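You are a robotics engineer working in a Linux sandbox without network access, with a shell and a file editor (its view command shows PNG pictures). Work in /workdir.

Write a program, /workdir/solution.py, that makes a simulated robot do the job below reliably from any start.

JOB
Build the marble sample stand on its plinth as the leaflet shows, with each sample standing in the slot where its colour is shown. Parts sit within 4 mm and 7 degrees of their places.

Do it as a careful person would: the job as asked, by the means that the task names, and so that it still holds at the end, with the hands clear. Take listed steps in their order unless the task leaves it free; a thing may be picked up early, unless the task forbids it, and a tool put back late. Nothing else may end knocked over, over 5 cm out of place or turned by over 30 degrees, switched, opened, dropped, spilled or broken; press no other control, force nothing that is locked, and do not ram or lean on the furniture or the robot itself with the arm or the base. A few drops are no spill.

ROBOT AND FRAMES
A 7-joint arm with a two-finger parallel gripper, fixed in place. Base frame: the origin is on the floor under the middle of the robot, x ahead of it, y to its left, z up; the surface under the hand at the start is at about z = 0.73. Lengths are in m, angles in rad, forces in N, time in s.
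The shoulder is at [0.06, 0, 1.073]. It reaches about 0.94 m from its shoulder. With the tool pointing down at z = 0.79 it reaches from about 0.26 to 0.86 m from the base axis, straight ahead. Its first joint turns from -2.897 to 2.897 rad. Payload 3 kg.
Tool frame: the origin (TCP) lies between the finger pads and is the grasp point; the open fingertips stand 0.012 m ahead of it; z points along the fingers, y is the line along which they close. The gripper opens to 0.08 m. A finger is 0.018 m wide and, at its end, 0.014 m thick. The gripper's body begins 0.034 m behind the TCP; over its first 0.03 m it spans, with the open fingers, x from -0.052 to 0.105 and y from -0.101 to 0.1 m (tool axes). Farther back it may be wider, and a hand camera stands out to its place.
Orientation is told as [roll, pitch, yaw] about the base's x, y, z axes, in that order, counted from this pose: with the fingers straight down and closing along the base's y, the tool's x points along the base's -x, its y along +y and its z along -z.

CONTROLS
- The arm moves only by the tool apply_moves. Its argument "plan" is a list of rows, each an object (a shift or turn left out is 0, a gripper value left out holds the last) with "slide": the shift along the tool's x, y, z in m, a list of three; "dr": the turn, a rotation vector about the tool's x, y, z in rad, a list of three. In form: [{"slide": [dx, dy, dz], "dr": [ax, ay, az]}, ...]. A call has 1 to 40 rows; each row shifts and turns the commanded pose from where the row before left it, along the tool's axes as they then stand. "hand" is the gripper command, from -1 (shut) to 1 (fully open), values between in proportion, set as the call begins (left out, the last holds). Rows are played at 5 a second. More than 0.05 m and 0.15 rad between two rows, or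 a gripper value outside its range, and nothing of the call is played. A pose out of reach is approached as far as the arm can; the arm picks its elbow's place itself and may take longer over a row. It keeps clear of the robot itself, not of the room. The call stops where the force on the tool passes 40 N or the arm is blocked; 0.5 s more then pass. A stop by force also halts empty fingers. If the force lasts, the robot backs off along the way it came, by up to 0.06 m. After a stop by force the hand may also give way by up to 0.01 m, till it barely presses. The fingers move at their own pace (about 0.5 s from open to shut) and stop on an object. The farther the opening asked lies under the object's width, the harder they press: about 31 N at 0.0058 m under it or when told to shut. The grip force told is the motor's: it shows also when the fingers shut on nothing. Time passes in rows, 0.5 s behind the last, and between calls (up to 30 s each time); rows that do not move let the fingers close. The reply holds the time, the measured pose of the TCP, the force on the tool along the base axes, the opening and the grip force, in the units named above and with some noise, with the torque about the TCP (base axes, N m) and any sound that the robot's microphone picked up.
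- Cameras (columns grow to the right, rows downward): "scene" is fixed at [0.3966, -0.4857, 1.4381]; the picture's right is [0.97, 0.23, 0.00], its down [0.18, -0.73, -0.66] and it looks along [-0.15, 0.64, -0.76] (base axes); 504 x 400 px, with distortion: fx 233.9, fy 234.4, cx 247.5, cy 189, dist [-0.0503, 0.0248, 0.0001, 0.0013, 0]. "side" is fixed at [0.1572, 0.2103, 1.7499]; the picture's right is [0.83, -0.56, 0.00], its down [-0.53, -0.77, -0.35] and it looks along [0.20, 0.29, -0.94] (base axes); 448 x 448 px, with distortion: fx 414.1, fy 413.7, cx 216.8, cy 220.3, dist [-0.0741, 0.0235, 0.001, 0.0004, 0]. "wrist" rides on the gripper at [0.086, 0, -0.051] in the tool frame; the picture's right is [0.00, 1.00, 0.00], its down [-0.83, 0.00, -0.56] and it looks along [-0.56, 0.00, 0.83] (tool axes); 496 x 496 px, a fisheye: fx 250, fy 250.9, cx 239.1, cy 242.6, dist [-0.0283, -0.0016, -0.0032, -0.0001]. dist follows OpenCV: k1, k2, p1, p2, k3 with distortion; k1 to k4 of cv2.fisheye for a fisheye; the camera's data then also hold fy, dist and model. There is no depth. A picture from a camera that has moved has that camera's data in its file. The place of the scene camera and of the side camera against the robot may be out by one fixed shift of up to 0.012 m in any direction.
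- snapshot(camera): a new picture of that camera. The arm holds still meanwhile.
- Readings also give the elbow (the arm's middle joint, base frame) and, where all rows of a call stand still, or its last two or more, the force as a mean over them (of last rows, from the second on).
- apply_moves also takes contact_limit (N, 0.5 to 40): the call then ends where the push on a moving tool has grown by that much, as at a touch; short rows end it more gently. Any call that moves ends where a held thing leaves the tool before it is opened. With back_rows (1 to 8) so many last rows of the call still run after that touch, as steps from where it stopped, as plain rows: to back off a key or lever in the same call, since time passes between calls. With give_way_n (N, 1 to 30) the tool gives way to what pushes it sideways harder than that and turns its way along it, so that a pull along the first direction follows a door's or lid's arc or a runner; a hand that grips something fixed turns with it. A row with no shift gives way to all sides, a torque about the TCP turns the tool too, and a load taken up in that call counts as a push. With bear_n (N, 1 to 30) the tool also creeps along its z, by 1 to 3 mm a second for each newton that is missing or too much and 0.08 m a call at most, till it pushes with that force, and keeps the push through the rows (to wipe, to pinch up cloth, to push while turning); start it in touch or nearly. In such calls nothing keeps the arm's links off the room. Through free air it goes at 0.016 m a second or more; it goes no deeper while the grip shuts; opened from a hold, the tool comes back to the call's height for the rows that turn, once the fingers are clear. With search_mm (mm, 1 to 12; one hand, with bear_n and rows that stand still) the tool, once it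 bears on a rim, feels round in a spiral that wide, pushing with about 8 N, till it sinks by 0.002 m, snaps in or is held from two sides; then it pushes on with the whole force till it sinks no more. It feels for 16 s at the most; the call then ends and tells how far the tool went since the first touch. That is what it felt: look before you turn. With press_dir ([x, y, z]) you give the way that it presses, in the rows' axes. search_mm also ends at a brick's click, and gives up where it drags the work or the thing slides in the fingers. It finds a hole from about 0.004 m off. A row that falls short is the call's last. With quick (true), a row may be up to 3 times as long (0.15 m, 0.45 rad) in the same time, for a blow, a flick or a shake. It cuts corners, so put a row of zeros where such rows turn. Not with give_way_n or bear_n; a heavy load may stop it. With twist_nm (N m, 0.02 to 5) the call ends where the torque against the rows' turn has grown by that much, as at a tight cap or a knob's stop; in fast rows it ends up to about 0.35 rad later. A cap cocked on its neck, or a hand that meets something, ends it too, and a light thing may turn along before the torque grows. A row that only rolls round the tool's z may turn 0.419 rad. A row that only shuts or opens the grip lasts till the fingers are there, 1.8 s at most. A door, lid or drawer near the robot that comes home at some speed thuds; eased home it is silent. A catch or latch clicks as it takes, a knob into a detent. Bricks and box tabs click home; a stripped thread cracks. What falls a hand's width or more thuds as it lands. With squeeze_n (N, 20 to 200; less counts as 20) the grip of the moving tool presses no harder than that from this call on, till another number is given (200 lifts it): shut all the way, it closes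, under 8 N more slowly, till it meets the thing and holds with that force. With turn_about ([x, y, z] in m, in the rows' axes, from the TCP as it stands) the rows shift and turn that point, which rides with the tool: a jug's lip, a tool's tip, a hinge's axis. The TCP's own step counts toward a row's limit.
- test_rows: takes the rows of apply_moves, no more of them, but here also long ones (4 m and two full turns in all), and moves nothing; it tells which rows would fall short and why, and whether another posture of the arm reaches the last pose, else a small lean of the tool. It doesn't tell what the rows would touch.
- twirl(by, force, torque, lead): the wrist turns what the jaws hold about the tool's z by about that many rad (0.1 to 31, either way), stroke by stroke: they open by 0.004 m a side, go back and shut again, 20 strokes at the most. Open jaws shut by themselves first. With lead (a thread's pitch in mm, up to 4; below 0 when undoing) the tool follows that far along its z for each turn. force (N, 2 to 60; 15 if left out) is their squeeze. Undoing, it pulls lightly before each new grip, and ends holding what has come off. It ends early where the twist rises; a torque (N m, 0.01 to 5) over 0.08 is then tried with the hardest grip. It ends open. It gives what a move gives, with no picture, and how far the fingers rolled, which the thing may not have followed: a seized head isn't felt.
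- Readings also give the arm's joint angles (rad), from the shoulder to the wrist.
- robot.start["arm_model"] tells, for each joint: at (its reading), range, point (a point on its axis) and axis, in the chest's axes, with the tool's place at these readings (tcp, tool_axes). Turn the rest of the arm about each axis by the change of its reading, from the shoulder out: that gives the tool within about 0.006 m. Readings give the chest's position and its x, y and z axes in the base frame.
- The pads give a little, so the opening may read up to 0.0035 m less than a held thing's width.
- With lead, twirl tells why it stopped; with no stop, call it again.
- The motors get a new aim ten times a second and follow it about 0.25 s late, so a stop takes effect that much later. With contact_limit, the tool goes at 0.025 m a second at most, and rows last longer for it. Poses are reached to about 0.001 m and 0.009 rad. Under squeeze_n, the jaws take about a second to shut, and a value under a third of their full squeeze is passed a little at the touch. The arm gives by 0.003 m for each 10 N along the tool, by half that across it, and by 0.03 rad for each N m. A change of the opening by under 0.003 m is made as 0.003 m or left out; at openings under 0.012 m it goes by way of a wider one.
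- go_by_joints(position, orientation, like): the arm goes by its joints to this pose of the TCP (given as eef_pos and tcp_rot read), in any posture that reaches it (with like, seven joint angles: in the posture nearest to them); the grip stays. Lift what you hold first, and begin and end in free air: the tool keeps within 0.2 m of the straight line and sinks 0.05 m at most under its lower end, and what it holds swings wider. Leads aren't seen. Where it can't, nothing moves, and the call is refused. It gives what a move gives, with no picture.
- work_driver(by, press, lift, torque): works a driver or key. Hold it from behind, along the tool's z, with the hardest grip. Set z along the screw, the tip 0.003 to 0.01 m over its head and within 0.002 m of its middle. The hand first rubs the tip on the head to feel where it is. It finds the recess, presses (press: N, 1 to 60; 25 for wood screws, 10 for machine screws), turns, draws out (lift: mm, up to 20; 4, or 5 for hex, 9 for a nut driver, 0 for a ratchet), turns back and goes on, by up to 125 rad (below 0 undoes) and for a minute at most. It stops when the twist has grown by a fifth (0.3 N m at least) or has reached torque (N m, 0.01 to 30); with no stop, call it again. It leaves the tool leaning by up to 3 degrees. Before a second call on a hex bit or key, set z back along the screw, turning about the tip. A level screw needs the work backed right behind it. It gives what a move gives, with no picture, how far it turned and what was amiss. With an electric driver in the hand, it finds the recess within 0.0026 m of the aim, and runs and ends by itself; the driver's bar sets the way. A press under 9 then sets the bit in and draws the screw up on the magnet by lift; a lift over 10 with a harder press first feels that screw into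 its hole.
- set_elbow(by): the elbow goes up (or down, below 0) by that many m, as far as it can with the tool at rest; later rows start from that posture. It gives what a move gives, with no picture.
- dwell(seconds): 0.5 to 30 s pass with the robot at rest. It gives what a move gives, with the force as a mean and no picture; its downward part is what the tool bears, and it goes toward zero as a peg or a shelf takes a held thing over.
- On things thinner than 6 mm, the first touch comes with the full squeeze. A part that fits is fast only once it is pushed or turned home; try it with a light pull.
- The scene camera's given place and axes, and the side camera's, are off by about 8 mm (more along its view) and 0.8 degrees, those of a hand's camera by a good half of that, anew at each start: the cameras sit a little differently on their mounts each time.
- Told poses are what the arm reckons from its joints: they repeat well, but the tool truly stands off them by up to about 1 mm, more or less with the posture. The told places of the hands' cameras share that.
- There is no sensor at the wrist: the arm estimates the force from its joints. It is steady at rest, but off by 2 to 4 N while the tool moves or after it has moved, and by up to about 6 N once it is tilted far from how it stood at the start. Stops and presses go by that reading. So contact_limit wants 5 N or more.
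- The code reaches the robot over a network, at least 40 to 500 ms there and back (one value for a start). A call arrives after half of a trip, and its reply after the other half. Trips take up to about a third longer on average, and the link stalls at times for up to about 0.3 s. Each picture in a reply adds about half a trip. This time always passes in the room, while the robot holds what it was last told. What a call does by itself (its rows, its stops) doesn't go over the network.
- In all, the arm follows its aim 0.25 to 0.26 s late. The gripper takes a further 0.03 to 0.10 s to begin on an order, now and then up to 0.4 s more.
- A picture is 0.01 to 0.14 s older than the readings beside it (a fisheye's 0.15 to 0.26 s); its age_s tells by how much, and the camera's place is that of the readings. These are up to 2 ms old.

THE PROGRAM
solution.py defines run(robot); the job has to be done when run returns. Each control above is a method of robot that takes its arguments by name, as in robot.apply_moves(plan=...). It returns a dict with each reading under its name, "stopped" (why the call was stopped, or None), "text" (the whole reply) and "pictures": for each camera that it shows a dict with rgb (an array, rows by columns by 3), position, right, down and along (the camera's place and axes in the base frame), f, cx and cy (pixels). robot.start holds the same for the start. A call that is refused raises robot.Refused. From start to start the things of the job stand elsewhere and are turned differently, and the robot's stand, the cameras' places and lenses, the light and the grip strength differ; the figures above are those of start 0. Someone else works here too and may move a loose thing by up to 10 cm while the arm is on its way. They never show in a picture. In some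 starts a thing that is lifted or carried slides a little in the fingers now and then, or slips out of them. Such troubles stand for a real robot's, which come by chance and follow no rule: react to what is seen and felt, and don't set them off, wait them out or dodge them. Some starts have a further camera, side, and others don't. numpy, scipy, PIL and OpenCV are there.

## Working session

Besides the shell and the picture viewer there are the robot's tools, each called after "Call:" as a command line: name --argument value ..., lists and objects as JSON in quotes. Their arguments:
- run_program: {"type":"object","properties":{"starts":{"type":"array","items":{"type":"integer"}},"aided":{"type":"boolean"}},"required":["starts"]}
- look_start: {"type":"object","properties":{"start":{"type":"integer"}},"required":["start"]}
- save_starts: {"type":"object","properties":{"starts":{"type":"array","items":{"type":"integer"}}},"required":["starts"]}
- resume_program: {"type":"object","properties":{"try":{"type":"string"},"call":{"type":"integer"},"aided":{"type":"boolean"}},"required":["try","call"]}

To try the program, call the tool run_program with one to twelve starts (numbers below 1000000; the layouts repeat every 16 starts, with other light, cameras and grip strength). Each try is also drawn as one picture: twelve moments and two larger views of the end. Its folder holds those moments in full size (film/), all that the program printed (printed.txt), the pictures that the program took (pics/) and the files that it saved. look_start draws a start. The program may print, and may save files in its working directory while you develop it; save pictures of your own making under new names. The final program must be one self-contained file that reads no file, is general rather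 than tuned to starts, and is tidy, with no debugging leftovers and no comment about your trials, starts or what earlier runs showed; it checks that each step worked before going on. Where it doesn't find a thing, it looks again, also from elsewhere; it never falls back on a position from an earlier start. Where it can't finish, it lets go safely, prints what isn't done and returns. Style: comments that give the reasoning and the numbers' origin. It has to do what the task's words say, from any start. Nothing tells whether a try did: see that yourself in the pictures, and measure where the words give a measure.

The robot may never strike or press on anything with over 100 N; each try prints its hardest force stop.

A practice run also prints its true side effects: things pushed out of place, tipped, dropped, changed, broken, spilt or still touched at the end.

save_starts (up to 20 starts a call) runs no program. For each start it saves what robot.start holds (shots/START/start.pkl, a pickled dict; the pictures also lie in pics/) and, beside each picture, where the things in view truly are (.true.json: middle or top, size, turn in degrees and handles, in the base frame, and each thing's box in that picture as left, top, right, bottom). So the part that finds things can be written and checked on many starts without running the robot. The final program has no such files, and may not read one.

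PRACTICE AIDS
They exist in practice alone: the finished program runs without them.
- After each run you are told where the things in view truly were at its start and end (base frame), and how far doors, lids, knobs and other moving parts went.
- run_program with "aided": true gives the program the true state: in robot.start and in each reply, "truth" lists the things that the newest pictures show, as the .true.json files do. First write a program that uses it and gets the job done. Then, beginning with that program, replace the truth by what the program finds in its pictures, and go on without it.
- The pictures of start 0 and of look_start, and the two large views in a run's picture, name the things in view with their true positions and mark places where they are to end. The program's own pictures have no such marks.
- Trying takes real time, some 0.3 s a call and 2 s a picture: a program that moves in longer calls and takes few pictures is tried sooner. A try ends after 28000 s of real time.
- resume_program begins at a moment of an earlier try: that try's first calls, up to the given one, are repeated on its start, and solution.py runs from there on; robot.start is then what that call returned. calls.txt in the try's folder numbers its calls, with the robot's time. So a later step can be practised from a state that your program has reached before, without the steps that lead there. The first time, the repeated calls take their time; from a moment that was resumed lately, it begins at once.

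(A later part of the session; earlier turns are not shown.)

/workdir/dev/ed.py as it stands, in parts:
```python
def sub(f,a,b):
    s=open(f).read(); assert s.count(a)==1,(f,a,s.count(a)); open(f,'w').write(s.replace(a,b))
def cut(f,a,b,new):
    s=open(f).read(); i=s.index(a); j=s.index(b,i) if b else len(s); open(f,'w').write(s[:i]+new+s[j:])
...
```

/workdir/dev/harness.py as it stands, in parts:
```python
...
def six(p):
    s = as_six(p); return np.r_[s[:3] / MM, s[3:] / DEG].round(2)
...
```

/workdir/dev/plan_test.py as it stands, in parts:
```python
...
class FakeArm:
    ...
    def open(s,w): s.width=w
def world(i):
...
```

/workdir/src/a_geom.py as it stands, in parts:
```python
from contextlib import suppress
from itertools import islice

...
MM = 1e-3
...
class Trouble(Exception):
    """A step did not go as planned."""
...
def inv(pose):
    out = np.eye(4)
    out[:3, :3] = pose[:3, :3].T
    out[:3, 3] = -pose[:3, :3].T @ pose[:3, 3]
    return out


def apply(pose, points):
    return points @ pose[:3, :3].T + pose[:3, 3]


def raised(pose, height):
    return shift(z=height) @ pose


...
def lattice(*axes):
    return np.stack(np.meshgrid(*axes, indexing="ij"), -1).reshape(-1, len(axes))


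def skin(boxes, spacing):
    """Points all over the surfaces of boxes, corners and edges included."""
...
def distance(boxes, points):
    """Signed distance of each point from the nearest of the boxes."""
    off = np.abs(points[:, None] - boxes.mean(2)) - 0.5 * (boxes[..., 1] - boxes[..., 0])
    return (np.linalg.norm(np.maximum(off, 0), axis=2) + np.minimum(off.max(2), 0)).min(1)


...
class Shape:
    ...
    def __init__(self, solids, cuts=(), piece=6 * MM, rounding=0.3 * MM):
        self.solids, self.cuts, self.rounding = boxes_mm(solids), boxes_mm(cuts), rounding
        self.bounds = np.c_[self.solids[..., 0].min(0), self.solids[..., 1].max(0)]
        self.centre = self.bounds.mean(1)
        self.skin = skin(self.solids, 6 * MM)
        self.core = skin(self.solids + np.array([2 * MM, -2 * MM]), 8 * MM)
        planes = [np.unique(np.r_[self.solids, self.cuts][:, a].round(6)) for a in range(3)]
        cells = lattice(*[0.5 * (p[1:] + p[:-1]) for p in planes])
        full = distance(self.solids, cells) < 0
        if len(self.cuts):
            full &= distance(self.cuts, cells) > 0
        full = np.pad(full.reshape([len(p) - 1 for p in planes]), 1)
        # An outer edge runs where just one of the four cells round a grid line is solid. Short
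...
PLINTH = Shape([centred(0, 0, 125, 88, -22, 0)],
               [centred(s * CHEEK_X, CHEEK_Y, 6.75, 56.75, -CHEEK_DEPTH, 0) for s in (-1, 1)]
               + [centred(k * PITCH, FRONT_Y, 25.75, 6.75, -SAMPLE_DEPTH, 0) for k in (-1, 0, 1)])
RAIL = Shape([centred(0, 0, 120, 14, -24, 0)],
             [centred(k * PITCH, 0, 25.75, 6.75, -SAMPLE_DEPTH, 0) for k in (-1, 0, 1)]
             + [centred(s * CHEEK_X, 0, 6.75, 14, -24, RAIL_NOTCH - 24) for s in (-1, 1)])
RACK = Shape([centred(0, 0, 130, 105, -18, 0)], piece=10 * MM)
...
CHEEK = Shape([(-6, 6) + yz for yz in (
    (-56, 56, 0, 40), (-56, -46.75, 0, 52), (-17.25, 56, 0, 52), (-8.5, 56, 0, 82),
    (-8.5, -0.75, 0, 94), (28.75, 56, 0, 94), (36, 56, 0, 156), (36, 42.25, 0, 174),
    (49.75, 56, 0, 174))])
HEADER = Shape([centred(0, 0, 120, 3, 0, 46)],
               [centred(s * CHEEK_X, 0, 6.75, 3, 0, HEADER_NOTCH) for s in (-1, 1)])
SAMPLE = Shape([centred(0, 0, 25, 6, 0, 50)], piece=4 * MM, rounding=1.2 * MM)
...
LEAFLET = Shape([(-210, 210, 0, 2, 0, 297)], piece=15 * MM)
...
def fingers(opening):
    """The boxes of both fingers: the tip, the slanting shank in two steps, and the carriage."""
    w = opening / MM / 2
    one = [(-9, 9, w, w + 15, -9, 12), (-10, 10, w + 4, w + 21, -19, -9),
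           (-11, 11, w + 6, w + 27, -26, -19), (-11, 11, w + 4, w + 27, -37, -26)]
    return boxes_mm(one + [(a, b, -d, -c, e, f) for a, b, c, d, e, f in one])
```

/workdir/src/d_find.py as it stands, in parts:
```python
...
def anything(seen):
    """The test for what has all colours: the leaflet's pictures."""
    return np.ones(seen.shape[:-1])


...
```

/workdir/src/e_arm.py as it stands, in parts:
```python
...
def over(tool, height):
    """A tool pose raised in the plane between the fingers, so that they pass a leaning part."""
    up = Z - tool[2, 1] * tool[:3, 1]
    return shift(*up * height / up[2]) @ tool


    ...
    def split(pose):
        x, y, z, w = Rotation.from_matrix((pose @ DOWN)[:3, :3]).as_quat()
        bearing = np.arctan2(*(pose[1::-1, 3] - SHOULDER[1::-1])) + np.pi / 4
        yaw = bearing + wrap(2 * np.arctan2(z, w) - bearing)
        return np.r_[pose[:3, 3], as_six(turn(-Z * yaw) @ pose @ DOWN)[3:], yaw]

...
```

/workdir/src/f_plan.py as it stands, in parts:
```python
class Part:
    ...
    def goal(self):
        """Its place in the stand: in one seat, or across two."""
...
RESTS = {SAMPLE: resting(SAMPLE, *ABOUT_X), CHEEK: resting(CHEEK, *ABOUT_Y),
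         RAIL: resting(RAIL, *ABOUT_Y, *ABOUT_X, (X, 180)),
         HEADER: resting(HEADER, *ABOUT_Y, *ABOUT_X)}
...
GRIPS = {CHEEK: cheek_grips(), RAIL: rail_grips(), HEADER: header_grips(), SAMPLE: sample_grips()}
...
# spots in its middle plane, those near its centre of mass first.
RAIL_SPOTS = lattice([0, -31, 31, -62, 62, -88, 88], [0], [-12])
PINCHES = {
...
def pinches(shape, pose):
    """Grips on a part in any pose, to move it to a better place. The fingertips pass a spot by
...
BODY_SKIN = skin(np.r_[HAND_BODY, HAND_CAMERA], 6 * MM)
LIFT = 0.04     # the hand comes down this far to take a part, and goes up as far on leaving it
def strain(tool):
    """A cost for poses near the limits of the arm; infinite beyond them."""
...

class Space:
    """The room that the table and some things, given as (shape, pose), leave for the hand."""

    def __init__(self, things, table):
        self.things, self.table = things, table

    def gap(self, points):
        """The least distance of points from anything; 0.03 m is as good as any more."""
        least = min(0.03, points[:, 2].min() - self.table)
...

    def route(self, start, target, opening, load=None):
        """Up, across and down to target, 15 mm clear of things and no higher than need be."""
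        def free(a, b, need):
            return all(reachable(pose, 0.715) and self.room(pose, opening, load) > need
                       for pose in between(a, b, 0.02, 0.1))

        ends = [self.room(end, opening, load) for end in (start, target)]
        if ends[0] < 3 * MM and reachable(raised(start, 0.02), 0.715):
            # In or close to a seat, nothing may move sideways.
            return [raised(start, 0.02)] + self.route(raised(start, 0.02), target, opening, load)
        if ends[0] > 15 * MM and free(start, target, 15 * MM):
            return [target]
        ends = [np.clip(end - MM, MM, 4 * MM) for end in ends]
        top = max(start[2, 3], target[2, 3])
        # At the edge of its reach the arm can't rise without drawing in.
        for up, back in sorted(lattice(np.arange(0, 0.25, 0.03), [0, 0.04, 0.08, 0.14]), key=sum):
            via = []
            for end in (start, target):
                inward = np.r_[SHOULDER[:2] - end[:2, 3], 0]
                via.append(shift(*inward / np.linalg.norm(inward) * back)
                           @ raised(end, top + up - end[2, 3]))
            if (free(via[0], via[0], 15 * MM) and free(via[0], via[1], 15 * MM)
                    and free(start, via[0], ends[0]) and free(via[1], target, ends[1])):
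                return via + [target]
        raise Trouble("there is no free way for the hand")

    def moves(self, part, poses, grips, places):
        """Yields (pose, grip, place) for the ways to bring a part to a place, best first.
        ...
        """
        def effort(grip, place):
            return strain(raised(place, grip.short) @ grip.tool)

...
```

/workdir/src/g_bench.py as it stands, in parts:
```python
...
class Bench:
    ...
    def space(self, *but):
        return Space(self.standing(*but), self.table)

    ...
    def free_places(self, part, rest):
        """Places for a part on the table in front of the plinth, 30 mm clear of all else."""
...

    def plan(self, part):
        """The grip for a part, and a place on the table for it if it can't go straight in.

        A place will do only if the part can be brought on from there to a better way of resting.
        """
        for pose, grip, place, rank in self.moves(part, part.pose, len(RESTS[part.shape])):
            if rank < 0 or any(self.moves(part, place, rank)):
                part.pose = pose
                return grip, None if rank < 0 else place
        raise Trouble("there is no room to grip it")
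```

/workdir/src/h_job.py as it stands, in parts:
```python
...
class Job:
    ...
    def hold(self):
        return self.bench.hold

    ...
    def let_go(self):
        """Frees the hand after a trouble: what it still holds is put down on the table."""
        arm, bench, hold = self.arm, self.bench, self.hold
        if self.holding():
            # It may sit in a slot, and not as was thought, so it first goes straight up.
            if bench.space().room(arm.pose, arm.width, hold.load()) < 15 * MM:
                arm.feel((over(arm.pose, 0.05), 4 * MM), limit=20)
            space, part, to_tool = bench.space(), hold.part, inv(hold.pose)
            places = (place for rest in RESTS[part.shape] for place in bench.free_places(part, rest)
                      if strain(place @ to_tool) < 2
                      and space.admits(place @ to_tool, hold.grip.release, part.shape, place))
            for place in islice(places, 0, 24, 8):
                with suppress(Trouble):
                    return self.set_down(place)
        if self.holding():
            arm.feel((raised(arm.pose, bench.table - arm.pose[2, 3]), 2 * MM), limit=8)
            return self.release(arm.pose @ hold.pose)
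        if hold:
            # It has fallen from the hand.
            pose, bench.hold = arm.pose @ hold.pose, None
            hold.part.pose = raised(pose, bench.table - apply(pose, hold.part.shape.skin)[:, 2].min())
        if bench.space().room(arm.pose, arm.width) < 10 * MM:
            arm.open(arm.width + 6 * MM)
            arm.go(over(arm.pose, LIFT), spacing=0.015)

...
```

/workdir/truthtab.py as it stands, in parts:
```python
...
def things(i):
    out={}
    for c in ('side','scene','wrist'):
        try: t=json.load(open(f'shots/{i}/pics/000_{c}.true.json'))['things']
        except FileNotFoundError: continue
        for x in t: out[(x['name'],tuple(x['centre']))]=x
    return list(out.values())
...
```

```bash
cd /workdir && cat dev/fall_test.py dev/plan_test.py dev/harness.py dev/lib.py dev/check.py dev/ed.py dev/n.sh build.py
```

```text
# plans the recovery from random fallen poses, with no robot
import sys;args=sys.argv[1:];sys.argv=['x']
exec(open('/workdir/dev/plan_test.py').read().split("if __name__")[0])
note=lambda *a:None
rng=np.random.default_rng(int(args[0]))
for case in range(int(args[1])):
    i=int(rng.integers(16));k=int(rng.choice([0,1,2,3,4,5,7,9,12]) if len(args)<3 else rng.choice(eval(args[2])));j=world(i);b=j.bench
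    for p in b.parts[:k]: p.pose=p.goal();p.base=b.plinth
    p=b.parts[k];m=p.middle();rests=RESTS[p.shape]
    r=int(rng.choice({CHEEK:[1,2],RAIL:[3,4,5],HEADER:[3,4],SAMPLE:[1,2]}[p.shape]))
    for t in range(3000):
        h=.73 if p.shape is not SAMPLE or rng.random()<.1 else .748
        pose=shift(*(m[:2]+rng.normal(0,.03+t*3e-5,2)),h)@turn(Z*(heading(p.pose)+rng.normal(0,.4)))@rests[r]
        pts=apply(pose,p.shape.core)
        if Space(b.standing(p),0).gap(pts)>1.5*MM and (h==.73 or Space(b.standing(p),0).gap(apply(pose,p.shape.centre[None]))<8*MM): break
    p.pose=pose;p.base=None;out=[];t=time.time();gap=Space(b.standing(p),0).gap(raised(pose,.002)[None,:3,3]*0+apply(raised(pose,.002),p.shape.skin))
    try: carry(j,p,out)
    except Trouble as e: out.append('!! '+str(e))
    print(i,p.name[:12],'rest',r,'h%.3f gap %.0f'%(h,gap*1000),'%ds'%(time.time()-t),' '.join(out),flush=True)
# plans all grips and routes on the 16 layouts from the truth, with no robot
exec(open('/workdir/dev/lib.py').read())
import time
LEAF={3:(.442,.784,-47),0:(.366,.822,-35),15:(.364,.868,-44),8:(.573,.706,-53),9:(.781,.279,-87.6)}
PL={15:(.423,.564,-45),1:(.648,-.1,-90),3:(.529,.458,-45),7:(.4875,.4935,-45),13:(.648,-.1,-90),14:(.529,.458,-45)}
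class FakeArm:
    width=.08
    def go(s,*t,**k): s.pose=t[-1]; s.way.append(len(t))
    def open(s,w): s.width=w
def world(i):
    global colour_at,match_colours
    T=truth(i);g=lambda n:[t for t in T if t['name']==n]
    j=Job.__new__(Job);j.arm=FakeArm();j.arm.way=[];b=j.bench=Bench(j.arm)
    P=tpose(g('stand plinth')[0],.752) if g('stand plinth') else shift(*PL[i][:2],.752)@turn(Z*PL[i][2]*DEG)
    b.plinth=Part('plinth',PLINTH,P,GREEN_STONE)
    rack=tpose(g('header sign')[0],.736)@inv(HEADER_HELD)
    cs=sorted(g('stepped cheek'),key=lambda t:-t['centre'][1]);holder=tpose(cs[0],.736)@inv(CHEEKS_HELD[0])
    leaf=shift(*LEAF[i][:2],.733)@turn(Z*LEAF[i][2]*DEG) if i in LEAF else shift(5,5,0)
    old=colour_at,match_colours
    colour_at=lambda *a:np.zeros(3);match_colours=lambda *a:([4,8,6,7,2,1,5,0,3],1)
    b.list_parts([],rack,holder,leaf,*[tpose(t,.754) for t in g('slotted rail')])
    colour_at,match_colours=old
    j.arm.pose=P@looking_at(0,0,0,300,75,15)
    return j
def carry(j,p,out):
    b=j.bench
    for k in range(5):
        g,place=b.plan(p);tool=p.pose@g.taking
        out.append('%s(%s t%d r%d %.3f%s)'%(p.name[:4] if p.shape is not SAMPLE else 's',','.join('%d'%round(x*1000) for x in g.tool[:3,3]),round(np.degrees(np.arccos(min(1,-tool[2,2])))),round(six(g.rock)[3]),wrist(tool)[0],'' if place is None else ' RELAY'))
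        j.travel(over(tool,.04),g.opening);j.bench.hold=Hold(p,g,tool);p.base=None;j.arm.pose=raised(tool,.05);j.arm.width=g.width
        end=p.goal() if place is None else place
        j.travel(raised(end,SINK[p.shape]+.02 if place is None else .025)@g.tool)
        j.bench.hold=None;p.pose=end;p.lost=False;j.arm.pose=raised(end@g.tool,.045+g.short);j.arm.width=g.release
        if place is None: p.base=b.plinth;return
    raise Trouble('relays without end')
if __name__=='__main__':
  note=lambda *a:None
  for i in map(int,sys.argv[1:]):
    j=world(i);out=[];t=time.time()
    for p in j.bench.parts:
        try: carry(j,p,out)
        except Trouble as e: out.append('!!'+p.name+str(e));j.bench.hold=None;p.pose=p.goal();p.lost=False
    print(i,round(time.time()-t),' '.join(out))


# ---- dev harness (never in the final file)
import pickle as _pickle, time as _time, traceback as _tb
_run = run
class _Spy:
    def __init__(s, robot):
        s._r = robot; s.start = robot.start; s.Refused = robot.Refused; s.log = [('start', {}, robot.start)]
    def __getattr__(s, name):
        f = getattr(s._r, name)
        def call(**k):
            r = f(**k)
            q = dict(r)
            if q.get('pictures'):
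                q['pictures'] = {c: dict(p, rgb=cv2.imencode('.png', np.asarray(p['rgb'], np.uint8))[1]) for c, p in q['pictures'].items()}
            s.log.append((name, k, q))
            return r
        return call
_notes = []
def note(*a):
    _notes.append('[%d] ' % (len(_spy.log) - 1) + ' '.join(str(np.round(x, 2).tolist()) if isinstance(x, (np.ndarray, float)) else str(x) for x in a))
def six(p):
    s = as_six(p); return np.r_[s[:3] / MM, s[3:] / DEG].round(2)
def run(robot):
    global _spy
    _spy = _Spy(robot); del _notes[:]
    t = _time.process_time()
    try:
        _run(_spy)
    except Exception:
        note(_tb.format_exc()); print(_tb.format_exc()[-600:])
    finally:
        note('cpu', _time.process_time() - t)
        _pickle.dump(_spy.log, open('log.pkl', 'wb'))
        open('notes.txt', 'w').write('\n'.join(_notes) + '\n')
import glob,os,pickle,json,sys
_src=''.join(open(f).read() for f in sorted(glob.glob('/workdir/src/[a-y]_*.py')))
exec(compile(_src,'src','exec'))
np.set_printoptions(suppress=True,linewidth=200,precision=3)
sys.path.insert(0,'/workdir')
def start(i): return pickle.load(open(f'/workdir/shots/{i}/start.pkl','rb'))
def truth(i):
    cwd=os.getcwd(); os.chdir('/workdir'); import truthtab; t=truthtab.things(i%16); os.chdir(cwd); return t
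def tpose(t,z):
    return shift(t['centre'][0],t['centre'][1],z)@turn(Z*t['yaw']*DEG)
def mosaic(ims,cols,path,sc=1,rot=True):
    ims=[cv2.resize(np.ascontiguousarray((i[::-1,::-1] if rot else i).clip(0,255).astype(np.uint8)),None,fx=sc,fy=sc,interpolation=cv2.INTER_CUBIC) for i in ims]
    while len(ims)%cols: ims.append(np.zeros_like(ims[0]))
    cv2.imwrite(path,np.vstack([np.hstack(ims[r:r+cols]) for r in range(0,len(ims),cols)])[:,:,::-1])
def overlay(view,parts,others=(),sc=3,crop=True,pad=25,col=(0,255,255)):
    e=Edges(view,parts,others,3)
    im=cv2.resize(((view.rgb/255)**0.75*255).clip(0,255).astype(np.uint8),None,fx=sc,fy=sc,interpolation=cv2.INTER_CUBIC)
    m,miss=agreement(e.place,e.quality,np.zeros(len(e.place)),1.5)
    for p,q in zip(e.pixels,m):
        cv2.circle(im,tuple(np.rint(((p+.5)*sc-.5)*8).astype(int).tolist()),8,(0,255,0) if q>.4 else (255,255,0) if q>.15 else (255,0,0),-1,cv2.LINE_AA,3)
    if crop and len(e.pixels):
        a=(e.pixels.min(0)-pad).clip(0).astype(int)*sc;b=(e.pixels.max(0)+pad).astype(int)*sc
        im=im[a[1]:b[1],a[0]:b[0]]
    return im[::-1,::-1]
def sheet(ims,path,W=1500):
    rows=[];row=[];w=0
    for i in ims:
        if row and w+i.shape[1]>W: rows.append(row);row=[];w=0
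        row.append(i);w+=i.shape[1]+4
    rows.append(row);out=[]
    W=max(sum(i.shape[1]+4 for i in r) for r in rows)
    for r in rows:
        h=max(i.shape[0] for i in r)+4;c=np.zeros((h,W,3),np.uint8);x=0
        for i in r: c[:i.shape[0],x:x+i.shape[1]]=i;x+=i.shape[1]+4
        out.append(c)
    cv2.imwrite(path,np.vstack(out)[:,:,::-1])
def six(p): s=as_six(p); return np.r_[s[:3]/MM,s[3:]/DEG].round(2)
def note(*a): print(' '.join(str(np.round(x, 2).tolist()) if isinstance(x, (np.ndarray, float)) else str(x) for x in a))
def rundir(n): return glob.glob('/workdir/runs/%03d_start%s'%(int(str(n).split('_')[0]),(str(n).split('_')+['*'])[1]))[0]
def runlog(n):
    L=pickle.load(open(rundir(n)+'/log.pkl','rb'))
    for name,k,r in L[1:]:
        for p in (r.get('pictures') or {}).values(): p['rgb']=cv2.imdecode(p['rgb'],1)
    return L
def runviews(n,he=np.eye(4)):
    out={};w=.08
    for i,(name,k,r) in enumerate(runlog(n)):
        w=r.get('grip_width',w)
        if 'wrist' in (r.get('pictures') or {}): out[i]=View(r['pictures']['wrist'],w,he)
    return out
def runstart(n): return int(re.search(r'start(\d+)',rundir(n)).group(1))
import re
def ortho(v,pose,ra,rb,res=.5,axes=(0,2),at=0,gridstep=0,gamma=1):
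    A,B=np.meshgrid(np.arange(ra[0],ra[1],res),np.arange(rb[1],rb[0],-res))
    P=np.full(A.shape+(3,),float(at));P[...,axes[0]]=A;P[...,axes[1]]=B
    im=(((sample_image(v.rgb,v.pixels(apply(pose,P*MM)),cv2.INTER_CUBIC).clip(0,255)/255)**gamma)*255).astype(np.uint8).copy()
    if gridstep:
        for x in np.arange(np.ceil(ra[0]/gridstep)*gridstep,ra[1],gridstep):
            i=int(round((x-ra[0])/res));im[::5,min(i,im.shape[1]-1)]=(0,255,255);cv2.putText(im,'%d'%x,(i+1,10),0,.33,(255,0,255))
        for y in np.arange(np.ceil(rb[0]/gridstep)*gridstep,rb[1],gridstep):
            i=int(round((rb[1]-y)/res));im[min(i,im.shape[0]-1),::5]=(0,255,255);cv2.putText(im,'%d'%y,(1,i-1),0,.33,(255,0,255))
    return im
class EndOfLog(Exception): pass
class Replay:
    class Refused(Exception): pass
    def __init__(s,n,upto=10**9): s.L=runlog(n);s.start=s.L[0][2];s.i=0;s.upto=upto
    def __getattr__(s,name):
        def call(**k):
            if s.i+1>=len(s.L) or s.i>=s.upto: raise EndOfLog()
            if s.L[s.i+1][0]!=name: print('replay diverges at',s.i+1,name,s.L[s.i+1][0]); raise EndOfLog()
            s.i+=1; return s.L[s.i][2]
        return call
def replay(n,upto=10**9,quiet=True):
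    """runs the current src on a log; returns {call: [Fit,...]} and the job"""
    global note,Fit,Job
    R=Replay(n,upto);fits={};old=note,Fit.__init__,Job.__init__;jobs=[]
    pr=note
    note=(lambda *a:None) if quiet else (lambda *a:pr('[%d]'%R.i,*a))
    def init(self,*a,**k): old[1](self,*a,**k); fits.setdefault(R.i,[]).append(self)
    def jinit(self,*a,**k): jobs.append(self); old[2](self,*a,**k)
    Fit.__init__=init;Job.__init__=jinit
    try: run(R)
    except (EndOfLog,Trouble) as e: print('end',R.i,repr(e))
    finally: note,Fit.__init__,Job.__init__=old
    return fits,jobs[0],R
def fitpic(f,k=0,**kw): return overlay(f.views[k],[(s,f.move@p) for s,p in f.parts],f.others,**kw)
NAMES='PLINTH RAIL RACK CHEEK_HOLDER CHEEK HEADER SAMPLE LEAFLET'.split()
def old_fits(n,upto=10**9):
    """replays a run with its own code; gives its Fit calls as dicts for the present code"""
    cache='/tmp/fits_%s_%d.pkl'%(n,upto);R=Replay(n,upto)
    if not os.path.exists(cache):
        import inspect
        src=open(rundir(n)+'/solution.py').read().split('# ---- dev harness')[0]
        G={'note':lambda *a:None,'six':six,'print':lambda *a,**k:None};exec(compile(src,'old','exec'),G)
        name={id(G[k]):k for k in NAMES};out=[];fi=G['Fit'].__init__;vi=G['View'].__init__
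        def vinit(s,pic,*a,**k): vi(s,pic,*a,**k);s.idx=0 if pic is R.start['pictures']['wrist'] else R.i
        def finit(s,*a,**k):
            fi(s,*a,**k);b=inspect.signature(fi).bind(s,*a,**k);b.apply_defaults();d=dict(b.arguments);del d['self']
            d['views']=[(v.idx,v.opening,v.camera.copy(),v.hand.copy()) for v in d['views']]
            for key in('parts','others'): d[key]=[(name[id(sh)],p.copy()) for sh,p in d[key]]
            who=[sys._getframe(q).f_code.co_name for q in (1,2,3)]
            out.append(dict(i=R.i,who=who,args=d,move=s.move,support=s.support))
        G['Fit'].__init__=finit;G['View'].__init__=vinit
        try: G['run'](R)
        except BaseException as e: print('end',R.i,repr(e)[:80])
        pickle.dump(out,open(cache,'wb'))
    out=pickle.load(open(cache,'rb'));V={}
    for f in out:
        d=f['args'];vs=[]
        for idx,op,cam,hand in d['views']:
            if idx not in V: V[idx]=View(R.L[idx][2]['pictures']['wrist'],op,np.eye(4))
            import copy;v=copy.copy(V[idx]);v.camera,v.hand=cam,hand;vs.append(v)
        d['views']=vs;f['shape']=d['parts'][0][0]
        for key in('parts','others'): d[key]=[(globals()[k],p) for k,p in d[key]]
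    return out
exec(open('/workdir/dev/lib.py').read())
# usage: check.py RUN : final errors from the last truth, slides and slips seen in the truth
T={'black':(-62,-58,765),'yellow':(0,-58,765),'green':(62,-58,765),'red':(-62,-12,807),'white':(0,-12,807),'blue':(62,-12,807),'brown':(-62,34,849),'pink':(0,34,849),'grey':(62,34,849),'header':(0,66,903)}
def tool(r):
    R=np.eye(4);R[:3,:3]=Rotation.from_euler('xyz',r['tcp_rot']).as_matrix();return shift(*r['eef_pos'])@R@DOWN
for d in sorted(glob.glob('/workdir/runs/%03d_start*'%int(sys.argv[1])),key=lambda d:int(d.split('start')[-1])):
    L=pickle.load(open(d+'/log.pkl','rb'));ev=[];ref=None;n0=0
    for i,(n,k,r) in enumerate(L):
        if 'eef_pos' not in r or 'truth' not in r: continue
        if k.get('hand',0)>-1 and 'hand' in k: ref=None
        if r.get('stopped') and 'left the tool' in r['stopped']:
            t=[t for t in r['truth'] if t['name']==nm];t=min(t,key=lambda t:np.linalg.norm(np.array(t['centre'])-r['eef_pos'])) if t else {}
            ev.append('[%d] SLIP %s (+%d calls, up %.0f) -> %s tilt %s'%(i,nm.split()[0],i-n0,(r['eef_pos'][2]-z0)*1000,t.get('centre'),t.get('tilt')));ref=None
        if k.get('hand')==-1 and r['grip_width']>.003:
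            t=min([t for t in r['truth'] if 'holder' not in t['name'] and 'plinth' not in t['name']],key=lambda t:np.linalg.norm(np.array(t['centre'])-r['eef_pos']))
            nm=t['name'];ref=apply(inv(tool(r)),np.array(t['centre']));n0=i;z0=r['eef_pos'][2];tl=t['tilt']
        elif ref is not None:
            ts=[t for t in r['truth'] if t['name']==nm]
            if ts:
                ps=[apply(inv(tool(r)),np.array(t['centre'])) for t in ts];j=np.argmin([np.linalg.norm(p-ref) for p in ps]);p=ps[j]
                if np.linalg.norm(p-ref)>.002 and np.linalg.norm(p-ref)<.05:
                    ev.append('[%d] slide %s (+%d%s) %s tilt %s>%s'%(i,nm.split()[0],i-n0,' feel' if 'contact_limit' in k else '',((p-ref)*1000).round(1),tl,ts[j]['tilt']));ref=p
                tl=ts[j]['tilt']
    last={}
    for n,k,r in L[-6:]:
        for t in r.get('truth',[]): last.setdefault(t['name'],{})[tuple(np.round(t['centre'],2))]=t
    bad=[];worst=0
    if 'stand plinth' in last:
        p=list(last['stand plinth'].values())[-1];F=inv(shift(*p['centre'][:2])@turn(Z*p['yaw']*DEG))
        for nm,want in [(k,[v]) for k,v in T.items()]+[('stepped',[(-104,20,823),(104,20,823)]),('rail',[(0,-12,782),(0,34,824)])]:
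            got=[apply(F,np.array(t['centre']))*1000 for n,ts in last.items() if nm in n for t in ts.values()]
            for w in want:
                e=min([np.linalg.norm(g-w) for g in got],default=99)
                if e>4: bad.append(nm)
                else: worst=max(worst,e)
    N=open(d+'/notes.txt').read()
    print(d.split('/')[-1],'calls',len(L),'worst %.1f'%worst,'BAD' if bad else 'ok',len(bad) or '','downs',N.count('] down '),'troubles',N.count('TROUBLE'))
    for e in ev: print('    ',e)
def sub(f,a,b):
    s=open(f).read(); assert s.count(a)==1,(f,a,s.count(a)); open(f,'w').write(s.replace(a,b))
def cut(f,a,b,new):
    s=open(f).read(); i=s.index(a); j=s.index(b,i) if b else len(s); open(f,'w').write(s[:i]+new+s[j:])
G,V,C,D,A,P,B,J=['/workdir/src/%s.py'%n for n in 'a_geom b_view c_fit d_find e_arm f_plan g_bench h_job'.split()]
#!/bin/bash
# dev/n.sh RUN FROM TO [grep]
awk -v a=$2 -v b=$3 '{n=$1; gsub(/[\[\]]/,"",n); if (n+0>=a && n+0<=b) print}' /workdir/runs/$(printf %03d ${1%_*})_start${1#*_}/notes.txt | grep -E "${4:-.}" | sed 's/, / /g; s/sample of the //; s/-0\.0\b/0/g; s/\.0\b//g' | cut -c1-${W:-170}
"""python build.py dev [extra.py] | final"""
import glob,sys,re
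src=''.join(open(f).read() for f in sorted(glob.glob('/workdir/src/[a-y]_*.py')))
if sys.argv[1]=='dev':
    for f in sys.argv[2:]: src+='\n'+open(f).read()
    src+=open('/workdir/dev/harness.py').read()
else:
    src=re.sub(r'(?m)^ *note\(.*\n','',src)
    assert 'note(' not in src
compile(src,'solution.py','exec')
open('/workdir/solution.py','w').write(src)
print(len(src.splitlines()),'lines')
```

```bash
cd /workdir && pkill -f fall_test; sed -i 's/^rng=np/import faulthandler;faulthandler.dump_traceback_later(int(os.environ.get("FT",9999)),exit=True)\nrng=np/' dev/fall_test.py && FT=45 python dev/fall_test.py 1 3 2>&1 | tail -20
```

```text
7 header rest 4 h0.730 gap 5 2s !! there is no room to grip it
15 centre sampl rest 2 h0.748 gap 2 10s s(0,-7,25 t0 r0 0.697 RELAY) s(0,-10,41 t50 r0 0.407 RELAY) s(0,0,55 t0 r0 0.425)
Timeout (0:00:45)!
Thread 0x00007fe26f14b780 (most recent call first):
  File "src", line 1091 in gap
  File "src", line 1099 in room
  File "src", line 1105 in <genexpr>
  File "src", line 1105 in admits
  File "src", line 1148 in moves
  File "src", line 1419 in moves
  File "src", line 1428 in plan
  File "<string>", line 28 in carry
  File "/workdir/dev/fall_test.py", line 18 in <module>
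```

```bash
cd /workdir && cat > /tmp/p.py <<'E'
exec(open('dev/ed.py').read())
cut(P,'class Space:','    def route(','''@cache
def finger_skin(opening):
    return skin(fingers(opening), 5 * MM)


class Space:
    """The room that the table and some things, given as (shape, pose), leave for the hand."""

    def __init__(self, things, table):
        self.things, self.table = things, table
        corners = np.array([apply(pose, lattice(*shape.bounds)) for shape, pose in things])
        self.low, self.high = (f(corners.reshape(-1, 8, 3), 1) for f in (np.min, np.max))

    def gap(self, points, enough=0.03):
        """The least distance of points from anything, if that is less than enough."""
        least = min(enough, points[:, 2].min() - self.table)
        points = points[points[:, 2] < self.high[:, 2].max(initial=0) + enough]
        if len(points):
            near = (self.low - enough < points.max(0)) & (self.high + enough > points.min(0))
            for shape, pose in compress(self.things, near.all(1)):
                local = apply(inv(pose), points)
                local = local[np.abs(local - shape.centre).dot(0) == 0]
        return least
''') if 0 else None
E
python - <<'E'
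exec(open('/workdir/dev/lib.py').read())
print(len(BODY_SKIN),len(skin(fingers(.03),5*MM)),[len(s.skin) for s in (PLINTH,RAIL,CHEEK,HEADER,SAMPLE,RACK,LEAFLET)])
print([len(GRIPS[s]) for s in GRIPS],[len(pinches(s,RESTS[s][-1])) for s in GRIPS])
E
```

```text
5822 732 [3098, 762, 2402, 738, 236, 3714, 7242]
[20, 180, 756, 21] [324, 756, 540, 756]
```

```bash
cd /workdir && cat > /tmp/p.py <<'E'
exec(open('dev/ed.py').read())
sub(G,'from itertools import islice','from functools import cache\nfrom itertools import compress, islice')
cut(P,'class Space:','    def route(','''@cache
def finger_skin(opening):
    return skin(fingers(opening), 5 * MM)


class Space:
    """The room that the table and some things, given as (shape, pose), leave for the hand."""

    FAR = 0.03      # as good as any greater distance

    def __init__(self, things, table):
        self.things, self.table = things, table
        corners = np.reshape([apply(pose, shape.corners) for shape, pose in things], (-1, 8, 3))
        self.low, self.high = corners.min(1) - self.FAR, corners.max(1) + self.FAR

    def gap(self, points):
        """The least distance of points from anything."""
        least = min(self.FAR, points[:, 2].min() - self.table)
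        points = points[points[:, 2] < self.high[:, 2].max(initial=0)]
        near = (self.low < points.max(0, initial=-9)) & (self.high > points.min(0, initial=9))
        for shape, pose in compress(self.things, near.all(1)):
            local = apply(inv(pose), points)
            local = local[((local > shape.bounds[:, 0] - least)
                           & (local < shape.bounds[:, 1] + least)).all(1)]
            if least > 0 and len(local):
                least = min(least, distance(shape.solids, local).min())
        return least

    def room(self, tool, opening, load=None, need=-np.inf):
        """How near the hand, and what it holds, comes to things. Fingers may come nearer."""
        least = self.gap(apply(tool, finger_skin(round(opening, 4)))) + 3.5 * MM
        if least > need:
            body = BODY_SKIN if load is None else np.r_[BODY_SKIN, load]
            least = min(least, self.gap(apply(tool, body)))
        return least

    def admits(self, tool, opening):
        """Whether the open hand can come straight down to tool."""
        return all(self.room(over(tool, up), opening, need=4 * MM) > 4 * MM
                   for up in (0, 0.015, LIFT))

    def beside(self, shape, pose):
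        return Space(self.things + [(shape, pose)], self.table)

''')
cut(P,'        def effort(grip, place):',None,'''        def leaving(grip, place):
            return raised(place, grip.short) @ grip.tool

        options, bare = [], Space([], self.table)
        for grip in grips:
            if places and leaving(grip, places[0])[2, 2] < -0.5:
                cost = grip.cost + (strain(leaving(grip, places[0])) if len(places) == 1 else 0)
                failed = sum(np.allclose(g.tool, grip.tool, atol=0.02) for g in part.failed_grips)
                options += [(cost + failed + strain(pose @ grip.taking), pose, grip) for pose in poses]
        for cost, pose, grip in sorted(options, key=lambda option: option[0]):
            if (cost < np.inf and bare.admits(leaving(grip, places[0]), grip.release) and
                    self.beside(part.shape, pose @ grip.rock).admits(pose @ grip.taking, grip.opening)):
                for place in sorted(places, key=lambda place: strain(leaving(grip, place))):
                    tool = leaving(grip, place)
                    if strain(tool) < np.inf and self.beside(part.shape, place).admits(tool, grip.release):
                        yield pose, grip, place
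''')
sub(G,'''        self.centre = self.bounds.mean(1)
''','''        self.centre, self.corners = self.bounds.mean(1), lattice(*self.bounds)
''')
sub(J,'''space.admits(place @ to_tool, hold.grip.release, part.shape, place))''','''space.beside(part.shape, place).admits(place @ to_tool, hold.grip.release))''')
E
python /tmp/p.py && FT=200 python -m cProfile -s tottime dev/fall_test.py 1 4 2>&1 | head -40
```

```text
7 header rest 4 h0.730 gap 5 0s !! there is no room to grip it
15 centre sampl rest 2 h0.748 gap 2 1s s(0,-7,25 t0 r0 0.697 RELAY) s(0,-10,41 t50 r0 0.407 RELAY) s(0,0,55 t0 r0 0.425)
15 front rail rest 3 h0.730 gap 2 27s fron(0,2,-12 t0 r0 0.528 RELAY) fron(0,2,-12 t0 r0 0.469 RELAY) fron(0,2,-12 t0 r0 0.469 RELAY) fron(0,2,-12 t0 r0 0.469 RELAY) fron(0,2,-12 t0 r0 0.469 RELAY) !! relays without end
7 right sample rest 1 h0.748 gap 2 0s s(0,13,33 t40 r0 0.543 RELAY) s(0,0,45 t25 r0 0.408)
         22115803 function calls (22089165 primitive calls) in 30.134 seconds

   Ordered by: internal time

   ncalls  tottime  percall  cumtime  percall filename:lineno(function)
   471071    4.190    0.000    4.190    0.000 {method 'reduce' of 'numpy.ufunc' objects}
   510789    2.680    0.000    2.680    0.000 src:49(apply)
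  2055202    2.666    0.000    3.657    0.000 _twodim_base_impl.py:176(eye)
    60118    2.345    0.000    8.614    0.000 src:1095(gap)
   417126    2.076    0.000    2.802    0.000 src:27(turn)
   170274    1.987    0.000    5.634    0.000 src:764(wrist)
   423433    1.634    0.000    2.415    0.000 src:42(inv)
      137    1.612    0.012    8.635    0.063 src:1046(pinches)
   195053    1.104    0.000    3.379    0.000 src:982(__init__)
  1213548    0.944    0.000    3.091    0.000 src:21(shift)
   464424    0.876    0.000    1.611    0.000 _linalg.py:2623(norm)
   524463    0.850    0.000    2.845    0.000 src:1155(leaving)
   524830    0.665    0.000    1.997    0.000 src:53(raised)
  2055327    0.655    0.000    0.655    0.000 {built-in method numpy.zeros}
      571    0.515    0.001   15.853    0.028 src:1150(moves)
    79232    0.415    0.000    0.631    0.000 src:758(over)
   194277    0.391    0.000    0.412    0.000 src:990(tip_depth)
  4113976    0.336    0.000    0.336    0.000 {built-in method _operator.index}
   170508    0.305    0.000    0.305    0.000 _methods.py:98(_clip)
   443872    0.278    0.000    0.278    0.000 {method 'dot' of 'numpy.ndarray' objects}
    20553    0.276    0.000    0.880    0.000 src:93(distance)
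   118996    0.227    0.000    4.521    0.000 src:780(reachable)
   139304    0.181    0.000    6.802    0.000 src:1071(strain)
   170508    0.143    0.000    0.678    0.000 fromnumeric.py:2241(clip)
11424/960    0.129    0.000   23.930    0.025 {built-in method builtins.any}
   170505    0.127    0.000    0.432    0.000 {method 'clip' of 'numpy.generic' objects}
      290    0.127    0.000    4.216    0.015 src:1415(free_places)
   444365    0.113    0.000    0.113    0.000 {method 'ravel' of 'numpy.ndarray' objects}
   951103    0.101    0.000    0.101    0.000 {built-in method builtins.issubclass}
   444571    0.090    0.000    0.133    0.000 _linalg.py:187(isComplexType)
   199707    0.087    0.000    0.087    0.000 {built-in method numpy.array}
```

```bash
cd /workdir && cat > /tmp/p.py <<'E'
exec(open('dev/ed.py').read())
cut(B,'    def plan(self, part):',None,'''    def plan(self, part):
        """The grip for a part, and a place on the table for it if it can't go straight in.

        A place will do only if the part can be brought on from there, by ever better ways of
        resting, into the stand.
        """
        dead_ends = set()

        def first_move(start, ranks):
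            for pose, grip, place, rank in self.moves(part, start, ranks):
                if rank < 0:
                    return pose, grip, None
                if place.tobytes() not in dead_ends and first_move(place, rank):
                    return pose, grip, place
                dead_ends.add(place.tobytes())
            return None

        move = first_move(part.pose, len(RESTS[part.shape]))
        if not move:
            raise Trouble("there is no room to grip it")
        part.pose = move[0]
        return move[1:]
''')
sub(P,'RAIL_SPOTS = lattice([0, -31, 31, -62, 62, -88, 88], [0], [-12])','RAIL_SPOTS = lattice([0, -31, 31, -62, 62, -90, 90, -104, 104], [0], [-12])')
E
python /tmp/p.py && (FT=400 python dev/fall_test.py 1 24 > /tmp/f1.txt 2>&1 & FT=400 python dev/fall_test.py 2 10 '[2,3,4]' > /tmp/f2.txt 2>&1; wait; cat /tmp/f1.txt /tmp/f2.txt)
```

```text
7 header rest 4 h0.730 gap 5 0s !! there is no room to grip it
15 centre sampl rest 2 h0.748 gap 2 1s s(0,-7,25 t0 r0 0.697 RELAY) s(0,-10,41 t50 r0 0.407 RELAY) s(0,0,55 t0 r0 0.425)
15 front rail rest 3 h0.730 gap 2 14s !! there is no room to grip it
7 right sample rest 1 h0.748 gap 2 0s s(0,13,33 t40 r0 0.543 RELAY) s(0,0,45 t25 r0 0.408)
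11 front rail rest 3 h0.730 gap 30 13s !! there is no room to grip it
2 left sample  rest 1 h0.748 gap 2 0s s(0,7,25 t0 r0 0.547 RELAY) s(0,13,41 t50 r0 0.424 RELAY) s(0,0,43 t10 r0 0.343)
14 back rail rest 4 h0.730 gap 30 16s !! there is no room to grip it
4 centre sampl rest 1 h0.748 gap 2 1s s(-13,10,25 t20 r0 0.636 RELAY) s(0,10,41 t50 r0 0.450 RELAY) s(0,0,55 t0 r0 0.339)
2 back rail rest 3 h0.730 gap 4 16s !! there is no room to grip it
5 back rail rest 3 h0.730 gap 30 16s !! there is no room to grip it
7 centre sampl rest 1 h0.748 gap 2 1s s(0,7,25 t0 r0 0.590 RELAY) s(0,13,41 t50 r0 0.367 RELAY) s(0,0,55 t0 r0 0.403)
13 centre sampl rest 1 h0.748 gap 2 1s s(0,7,25 t0 r0 0.523 RELAY) s(0,13,41 t50 r0 0.404 RELAY) s(0,0,55 t0 r0 0.351)
0 header rest 3 h0.730 gap 0 0s !! there is no room to grip it
12 right sample rest 2 h0.748 gap 2 1s s(0,-7,25 t0 r0 0.602 RELAY) s(0,-10,41 t50 r0 0.451 RELAY) s(0,0,43 t10 r0 0.420)
15 centre sampl rest 1 h0.748 gap 2 2s s(-13,10,25 t20 r0 0.700 RELAY) s(0,10,41 t50 r0 0.621 RELAY) s(0,0,55 t0 r0 0.407)
6 left cheek rest 1 h0.730 gap 11 0s !! there is no room to grip it
14 left sample  rest 2 h0.748 gap 2 0s s(0,-7,41 t0 r0 0.577 RELAY) s(0,-13,41 t50 r0 0.465 RELAY) s(0,0,43 t10 r0 0.410)
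13 right cheek rest 1 h0.730 gap 9 0s !! there is no room to grip it
8 centre sampl rest 2 h0.748 gap 2 1s s(0,-7,12 t0 r0 0.575 RELAY) s(0,-10,41 t50 r0 0.415 RELAY) s(0,0,55 t0 r0 0.458)
15 back rail rest 3 h0.730 gap 30 17s !! there is no room to grip it
12 left sample  rest 2 h0.748 gap 2 0s s(0,-7,12 t0 r0 0.611 RELAY) s(0,-10,41 t50 r0 0.407 RELAY) s(0,0,43 t10 r0 0.420)
14 header rest 3 h0.730 gap 30 12s !! there is no room to grip it
9 left sample  rest 2 h0.748 gap 2 0s s(0,-10,12 t20 r0 0.488 RELAY) s(0,-13,41 t50 r0 0.404 RELAY) s(0,0,43 t10 r0 0.344)
1 right cheek rest 2 h0.730 gap 12 0s !! there is no room to grip it
13 front rail rest 3 h0.730 gap 21 13s !! there is no room to grip it
4 header rest 4 h0.730 gap 7 0s head(0,-13,23 t45 r0 0.670 RELAY) !! there is no free way for the hand
11 front rail rest 5 h0.730 gap 30 14s !! there is no room to grip it
2 header rest 4 h0.730 gap 3 0s !! there is no room to grip it
1 back rail rest 3 h0.730 gap -1 16s !! there is no room to grip it
6 header rest 4 h0.730 gap 24 0s !! there is no room to grip it
13 back rail rest 5 h0.730 gap 30 16s !! there is no room to grip it
14 front rail rest 5 h0.730 gap 30 16s !! there is no room to grip it
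15 front rail rest 4 h0.730 gap 17 15s !! there is no room to grip it
2 front rail rest 5 h0.730 gap 30 17s !! there is no room to grip it
```

```bash
cd /workdir && cat > /tmp/t.py <<'E'
import sys;sys.argv=['x']
exec(open('/workdir/dev/plan_test.py').read().split("if __name__")[0])
note=lambda *a:None
from collections import Counter
j=world(11);b=j.bench
for k in (0,2,4):
  for p in b.parts[:k]: p.pose=p.goal();p.base=b.plinth
  p=b.parts[k]
  for r,rest in enumerate(RESTS[p.shape]):
    c=Counter();ex={}
    for place in b.free_places(p,rest)[:8]:
        for pose,g,pl,rank in b.moves(p,place,len(RESTS[p.shape])):
            c[rank]+=1;ex.setdefault(rank,(six(g.tool)[:3],round(g.cost,1),round(np.degrees(np.arccos(min(1,-(pose@g.tool)[2,2]))))))
    print(p.name,r,dict(c));print('     ',ex)
E
time python /tmp/t.py
```

```text
left cheek 0 {-1: 118, 0: 192}
      {-1: (array([ 0.,  2., 70.]), 0.5, 25), 0: (array([ 0.,  2., 70.]), 0.0, 30)}
left cheek 1 {}
      {}
left cheek 2 {0: 24, 2: 24}
      {0: (array([10.48, 23.75, 68.  ]), np.float64(3.8), 40), 2: (array([ 7.5 , 23.75, 68.  ]), np.float64(1.8), 0)}
front rail 0 {-1: 1628, 0: 192, 1: 192, 2: 192}
      {-1: (array([ 0.,  0., -8.]), 0.0, 0), 0: (array([  0.,   0., -10.]), np.float64(0.0), 0), 1: (array([-62.  ,   0.  ,  -1.52]), np.float64(4.4), 40), 2: (array([90.  ,  0.  , -7.02]), np.float64(3.2), 40)}
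front rail 1 {1: 192}
      {1: (array([-92.,   0., -12.]), np.float64(1.0), 0)}
front rail 2 {2: 192}
      {2: (array([ 92.,   0., -12.]), np.float64(1.2), 0)}
front rail 3 {1: 192, 2: 192, 3: 192}
      {1: (array([-62.  ,  10.48, -12.  ]), np.float64(4.4), 40), 2: (array([ 90.  ,   4.98, -12.  ]), np.float64(3.2), 40), 3: (array([  0.,   2., -12.]), np.float64(0.0), 0)}
front rail 4 {1: 192, 2: 192, 4: 192}
      {1: (array([-62.  , -10.48, -12.  ]), np.float64(4.4), 40), 2: (array([ 90.  ,  -4.98, -12.  ]), np.float64(3.2), 40), 4: (array([  0.,  -2., -12.]), np.float64(0.0), 0)}
front rail 5 {1: 192, 2: 192, 5: 192}
      {1: (array([-62.  ,  -0.  , -22.48]), np.float64(4.4), 40), 2: (array([ 90.  ,   0.  , -16.98]), np.float64(3.2), 40), 5: (array([  0.,   0., -14.]), np.float64(0.0), 0)}
header 0 {-1: 4474, 0: 192, 1: 146, 2: 175}
      {-1: (array([45.,  0., 36.]), 0.0, 0), 0: (array([ 0.,  0., 36.]), np.float64(0.0), 0), 1: (array([-88.  ,   0.  ,  38.98]), np.float64(3.2), 40), 2: (array([88.  ,  0.  , 38.98]), np.float64(3.6), 40)}
header 1 {1: 96, 0: 48, -1: 8}
      {1: (array([-90.,   0.,  23.]), np.float64(0.6), 0), 0: (array([-92.98,   0.  ,  34.  ]), np.float64(3.2), 40), -1: (array([-65.,   0.,  36.]), 6.4, 60)}
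header 2 {-1: 31, 0: 48, 2: 96}
      {-1: (array([65.,  0., 36.]), 8.4, 60), 0: (array([92.98,  0.  , 34.  ]), np.float64(3.6), 40), 2: (array([90.,  0., 23.]), np.float64(0.8), 0)}
header 3 {1: 140, 2: 178, 3: 192}
      {1: (array([ 0.  , 12.98, 23.  ]), np.float64(4.7), 40), 2: (array([ 0.  , 12.98, 23.  ]), np.float64(4.7), 40), 3: (array([ 0., 10., 23.]), np.float64(2.7), 0)}
header 4 {1: 140, 2: 178, 4: 192}
      {1: (array([  0.  , -12.98,  23.  ]), np.float64(4.7), 40), 2: (array([  0.  , -12.98,  23.  ]), np.float64(4.7), 40), 4: (array([  0., -10.,  23.]), np.float64(2.7), 0)}
real	1m56.140s
user	1m51.988s
sys	0m0.415s
```

```bash
cd /workdir && cat > /tmp/t.py <<'E'
import sys;sys.argv=['x']
exec(open('/workdir/dev/plan_test.py').read().split("if __name__")[0])
note=lambda *a:None
j=world(11);b=j.bench;p=b.parts[0]
for r,rest in enumerate(RESTS[p.shape]):
    pl=b.free_places(p,rest);print(r,len(pl))
    for place in pl[:3]:
        gs=[g for g in pinches(CHEEK,place) if g.cost<2.5]
        sp=b.space(p).beside(CHEEK,place)
        print([(round(g.width*1000),round(g.cost,1),round(strain(place@g.tool),1),round(1000*sp.room(place@g.tool,g.opening),1)) for g in gs][:8])
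E
time python /tmp/t.py | sed 's/np.float64//g'
```

```text
0 10
[(12, (0.0), 0.0, (-3.7)), (12, (1.5), 0.0, (-3.7)), (12, (1.8), 0.0, (-3.7)), (12, (1.0), (0.1), (-6.0)), (12, (1.0), 0.0, (-2.5)), (12, (2.0), (0.6), (-6.0)), (12, (2.0), 0.0, (-1.7)), (12, (2.2), (0.7), (-6.0))]
[(12, (0.0), 0.0, (-3.7)), (12, (1.5), 0.0, (-3.7)), (12, (1.8), 0.0, (-3.7)), (12, (1.0), 0.0, (-6.0)), (12, (1.0), 0.0, (-2.5)), (12, (2.0), 0.0, (-6.0)), (12, (2.0), 0.0, (-1.7)), (12, (2.2), 0.0, (-6.0))]
[(12, (0.0), 0.0, (-3.7)), (12, (1.5), 0.0, (-3.7)), (12, (1.8), 0.0, (-3.7)), (12, (1.0), (0.4), (-6.0)), (12, (1.0), 0.0, (-2.5)), (12, (2.0), (0.8), (-6.0)), (12, (2.0), 0.0, (-1.7)), (12, (2.2), (0.9), (-6.0))]
1 0
2 1
[(64, (0.0), 0.0, (-0.5)), (64, (1.5), 0.0, (-0.5)), (64, (1.8), 0.0, (5.0)), (64, (1.0), 0.0, (-0.5)), (64, (1.0), (1.9), (-0.5)), (64, (2.0), 0.0, (-19.8)), (64, (2.0), inf, (-0.5)), (64, (2.2), 0.0, (-30.9))]
real	0m2.165s
user	0m2.085s
sys	0m0.163s
```

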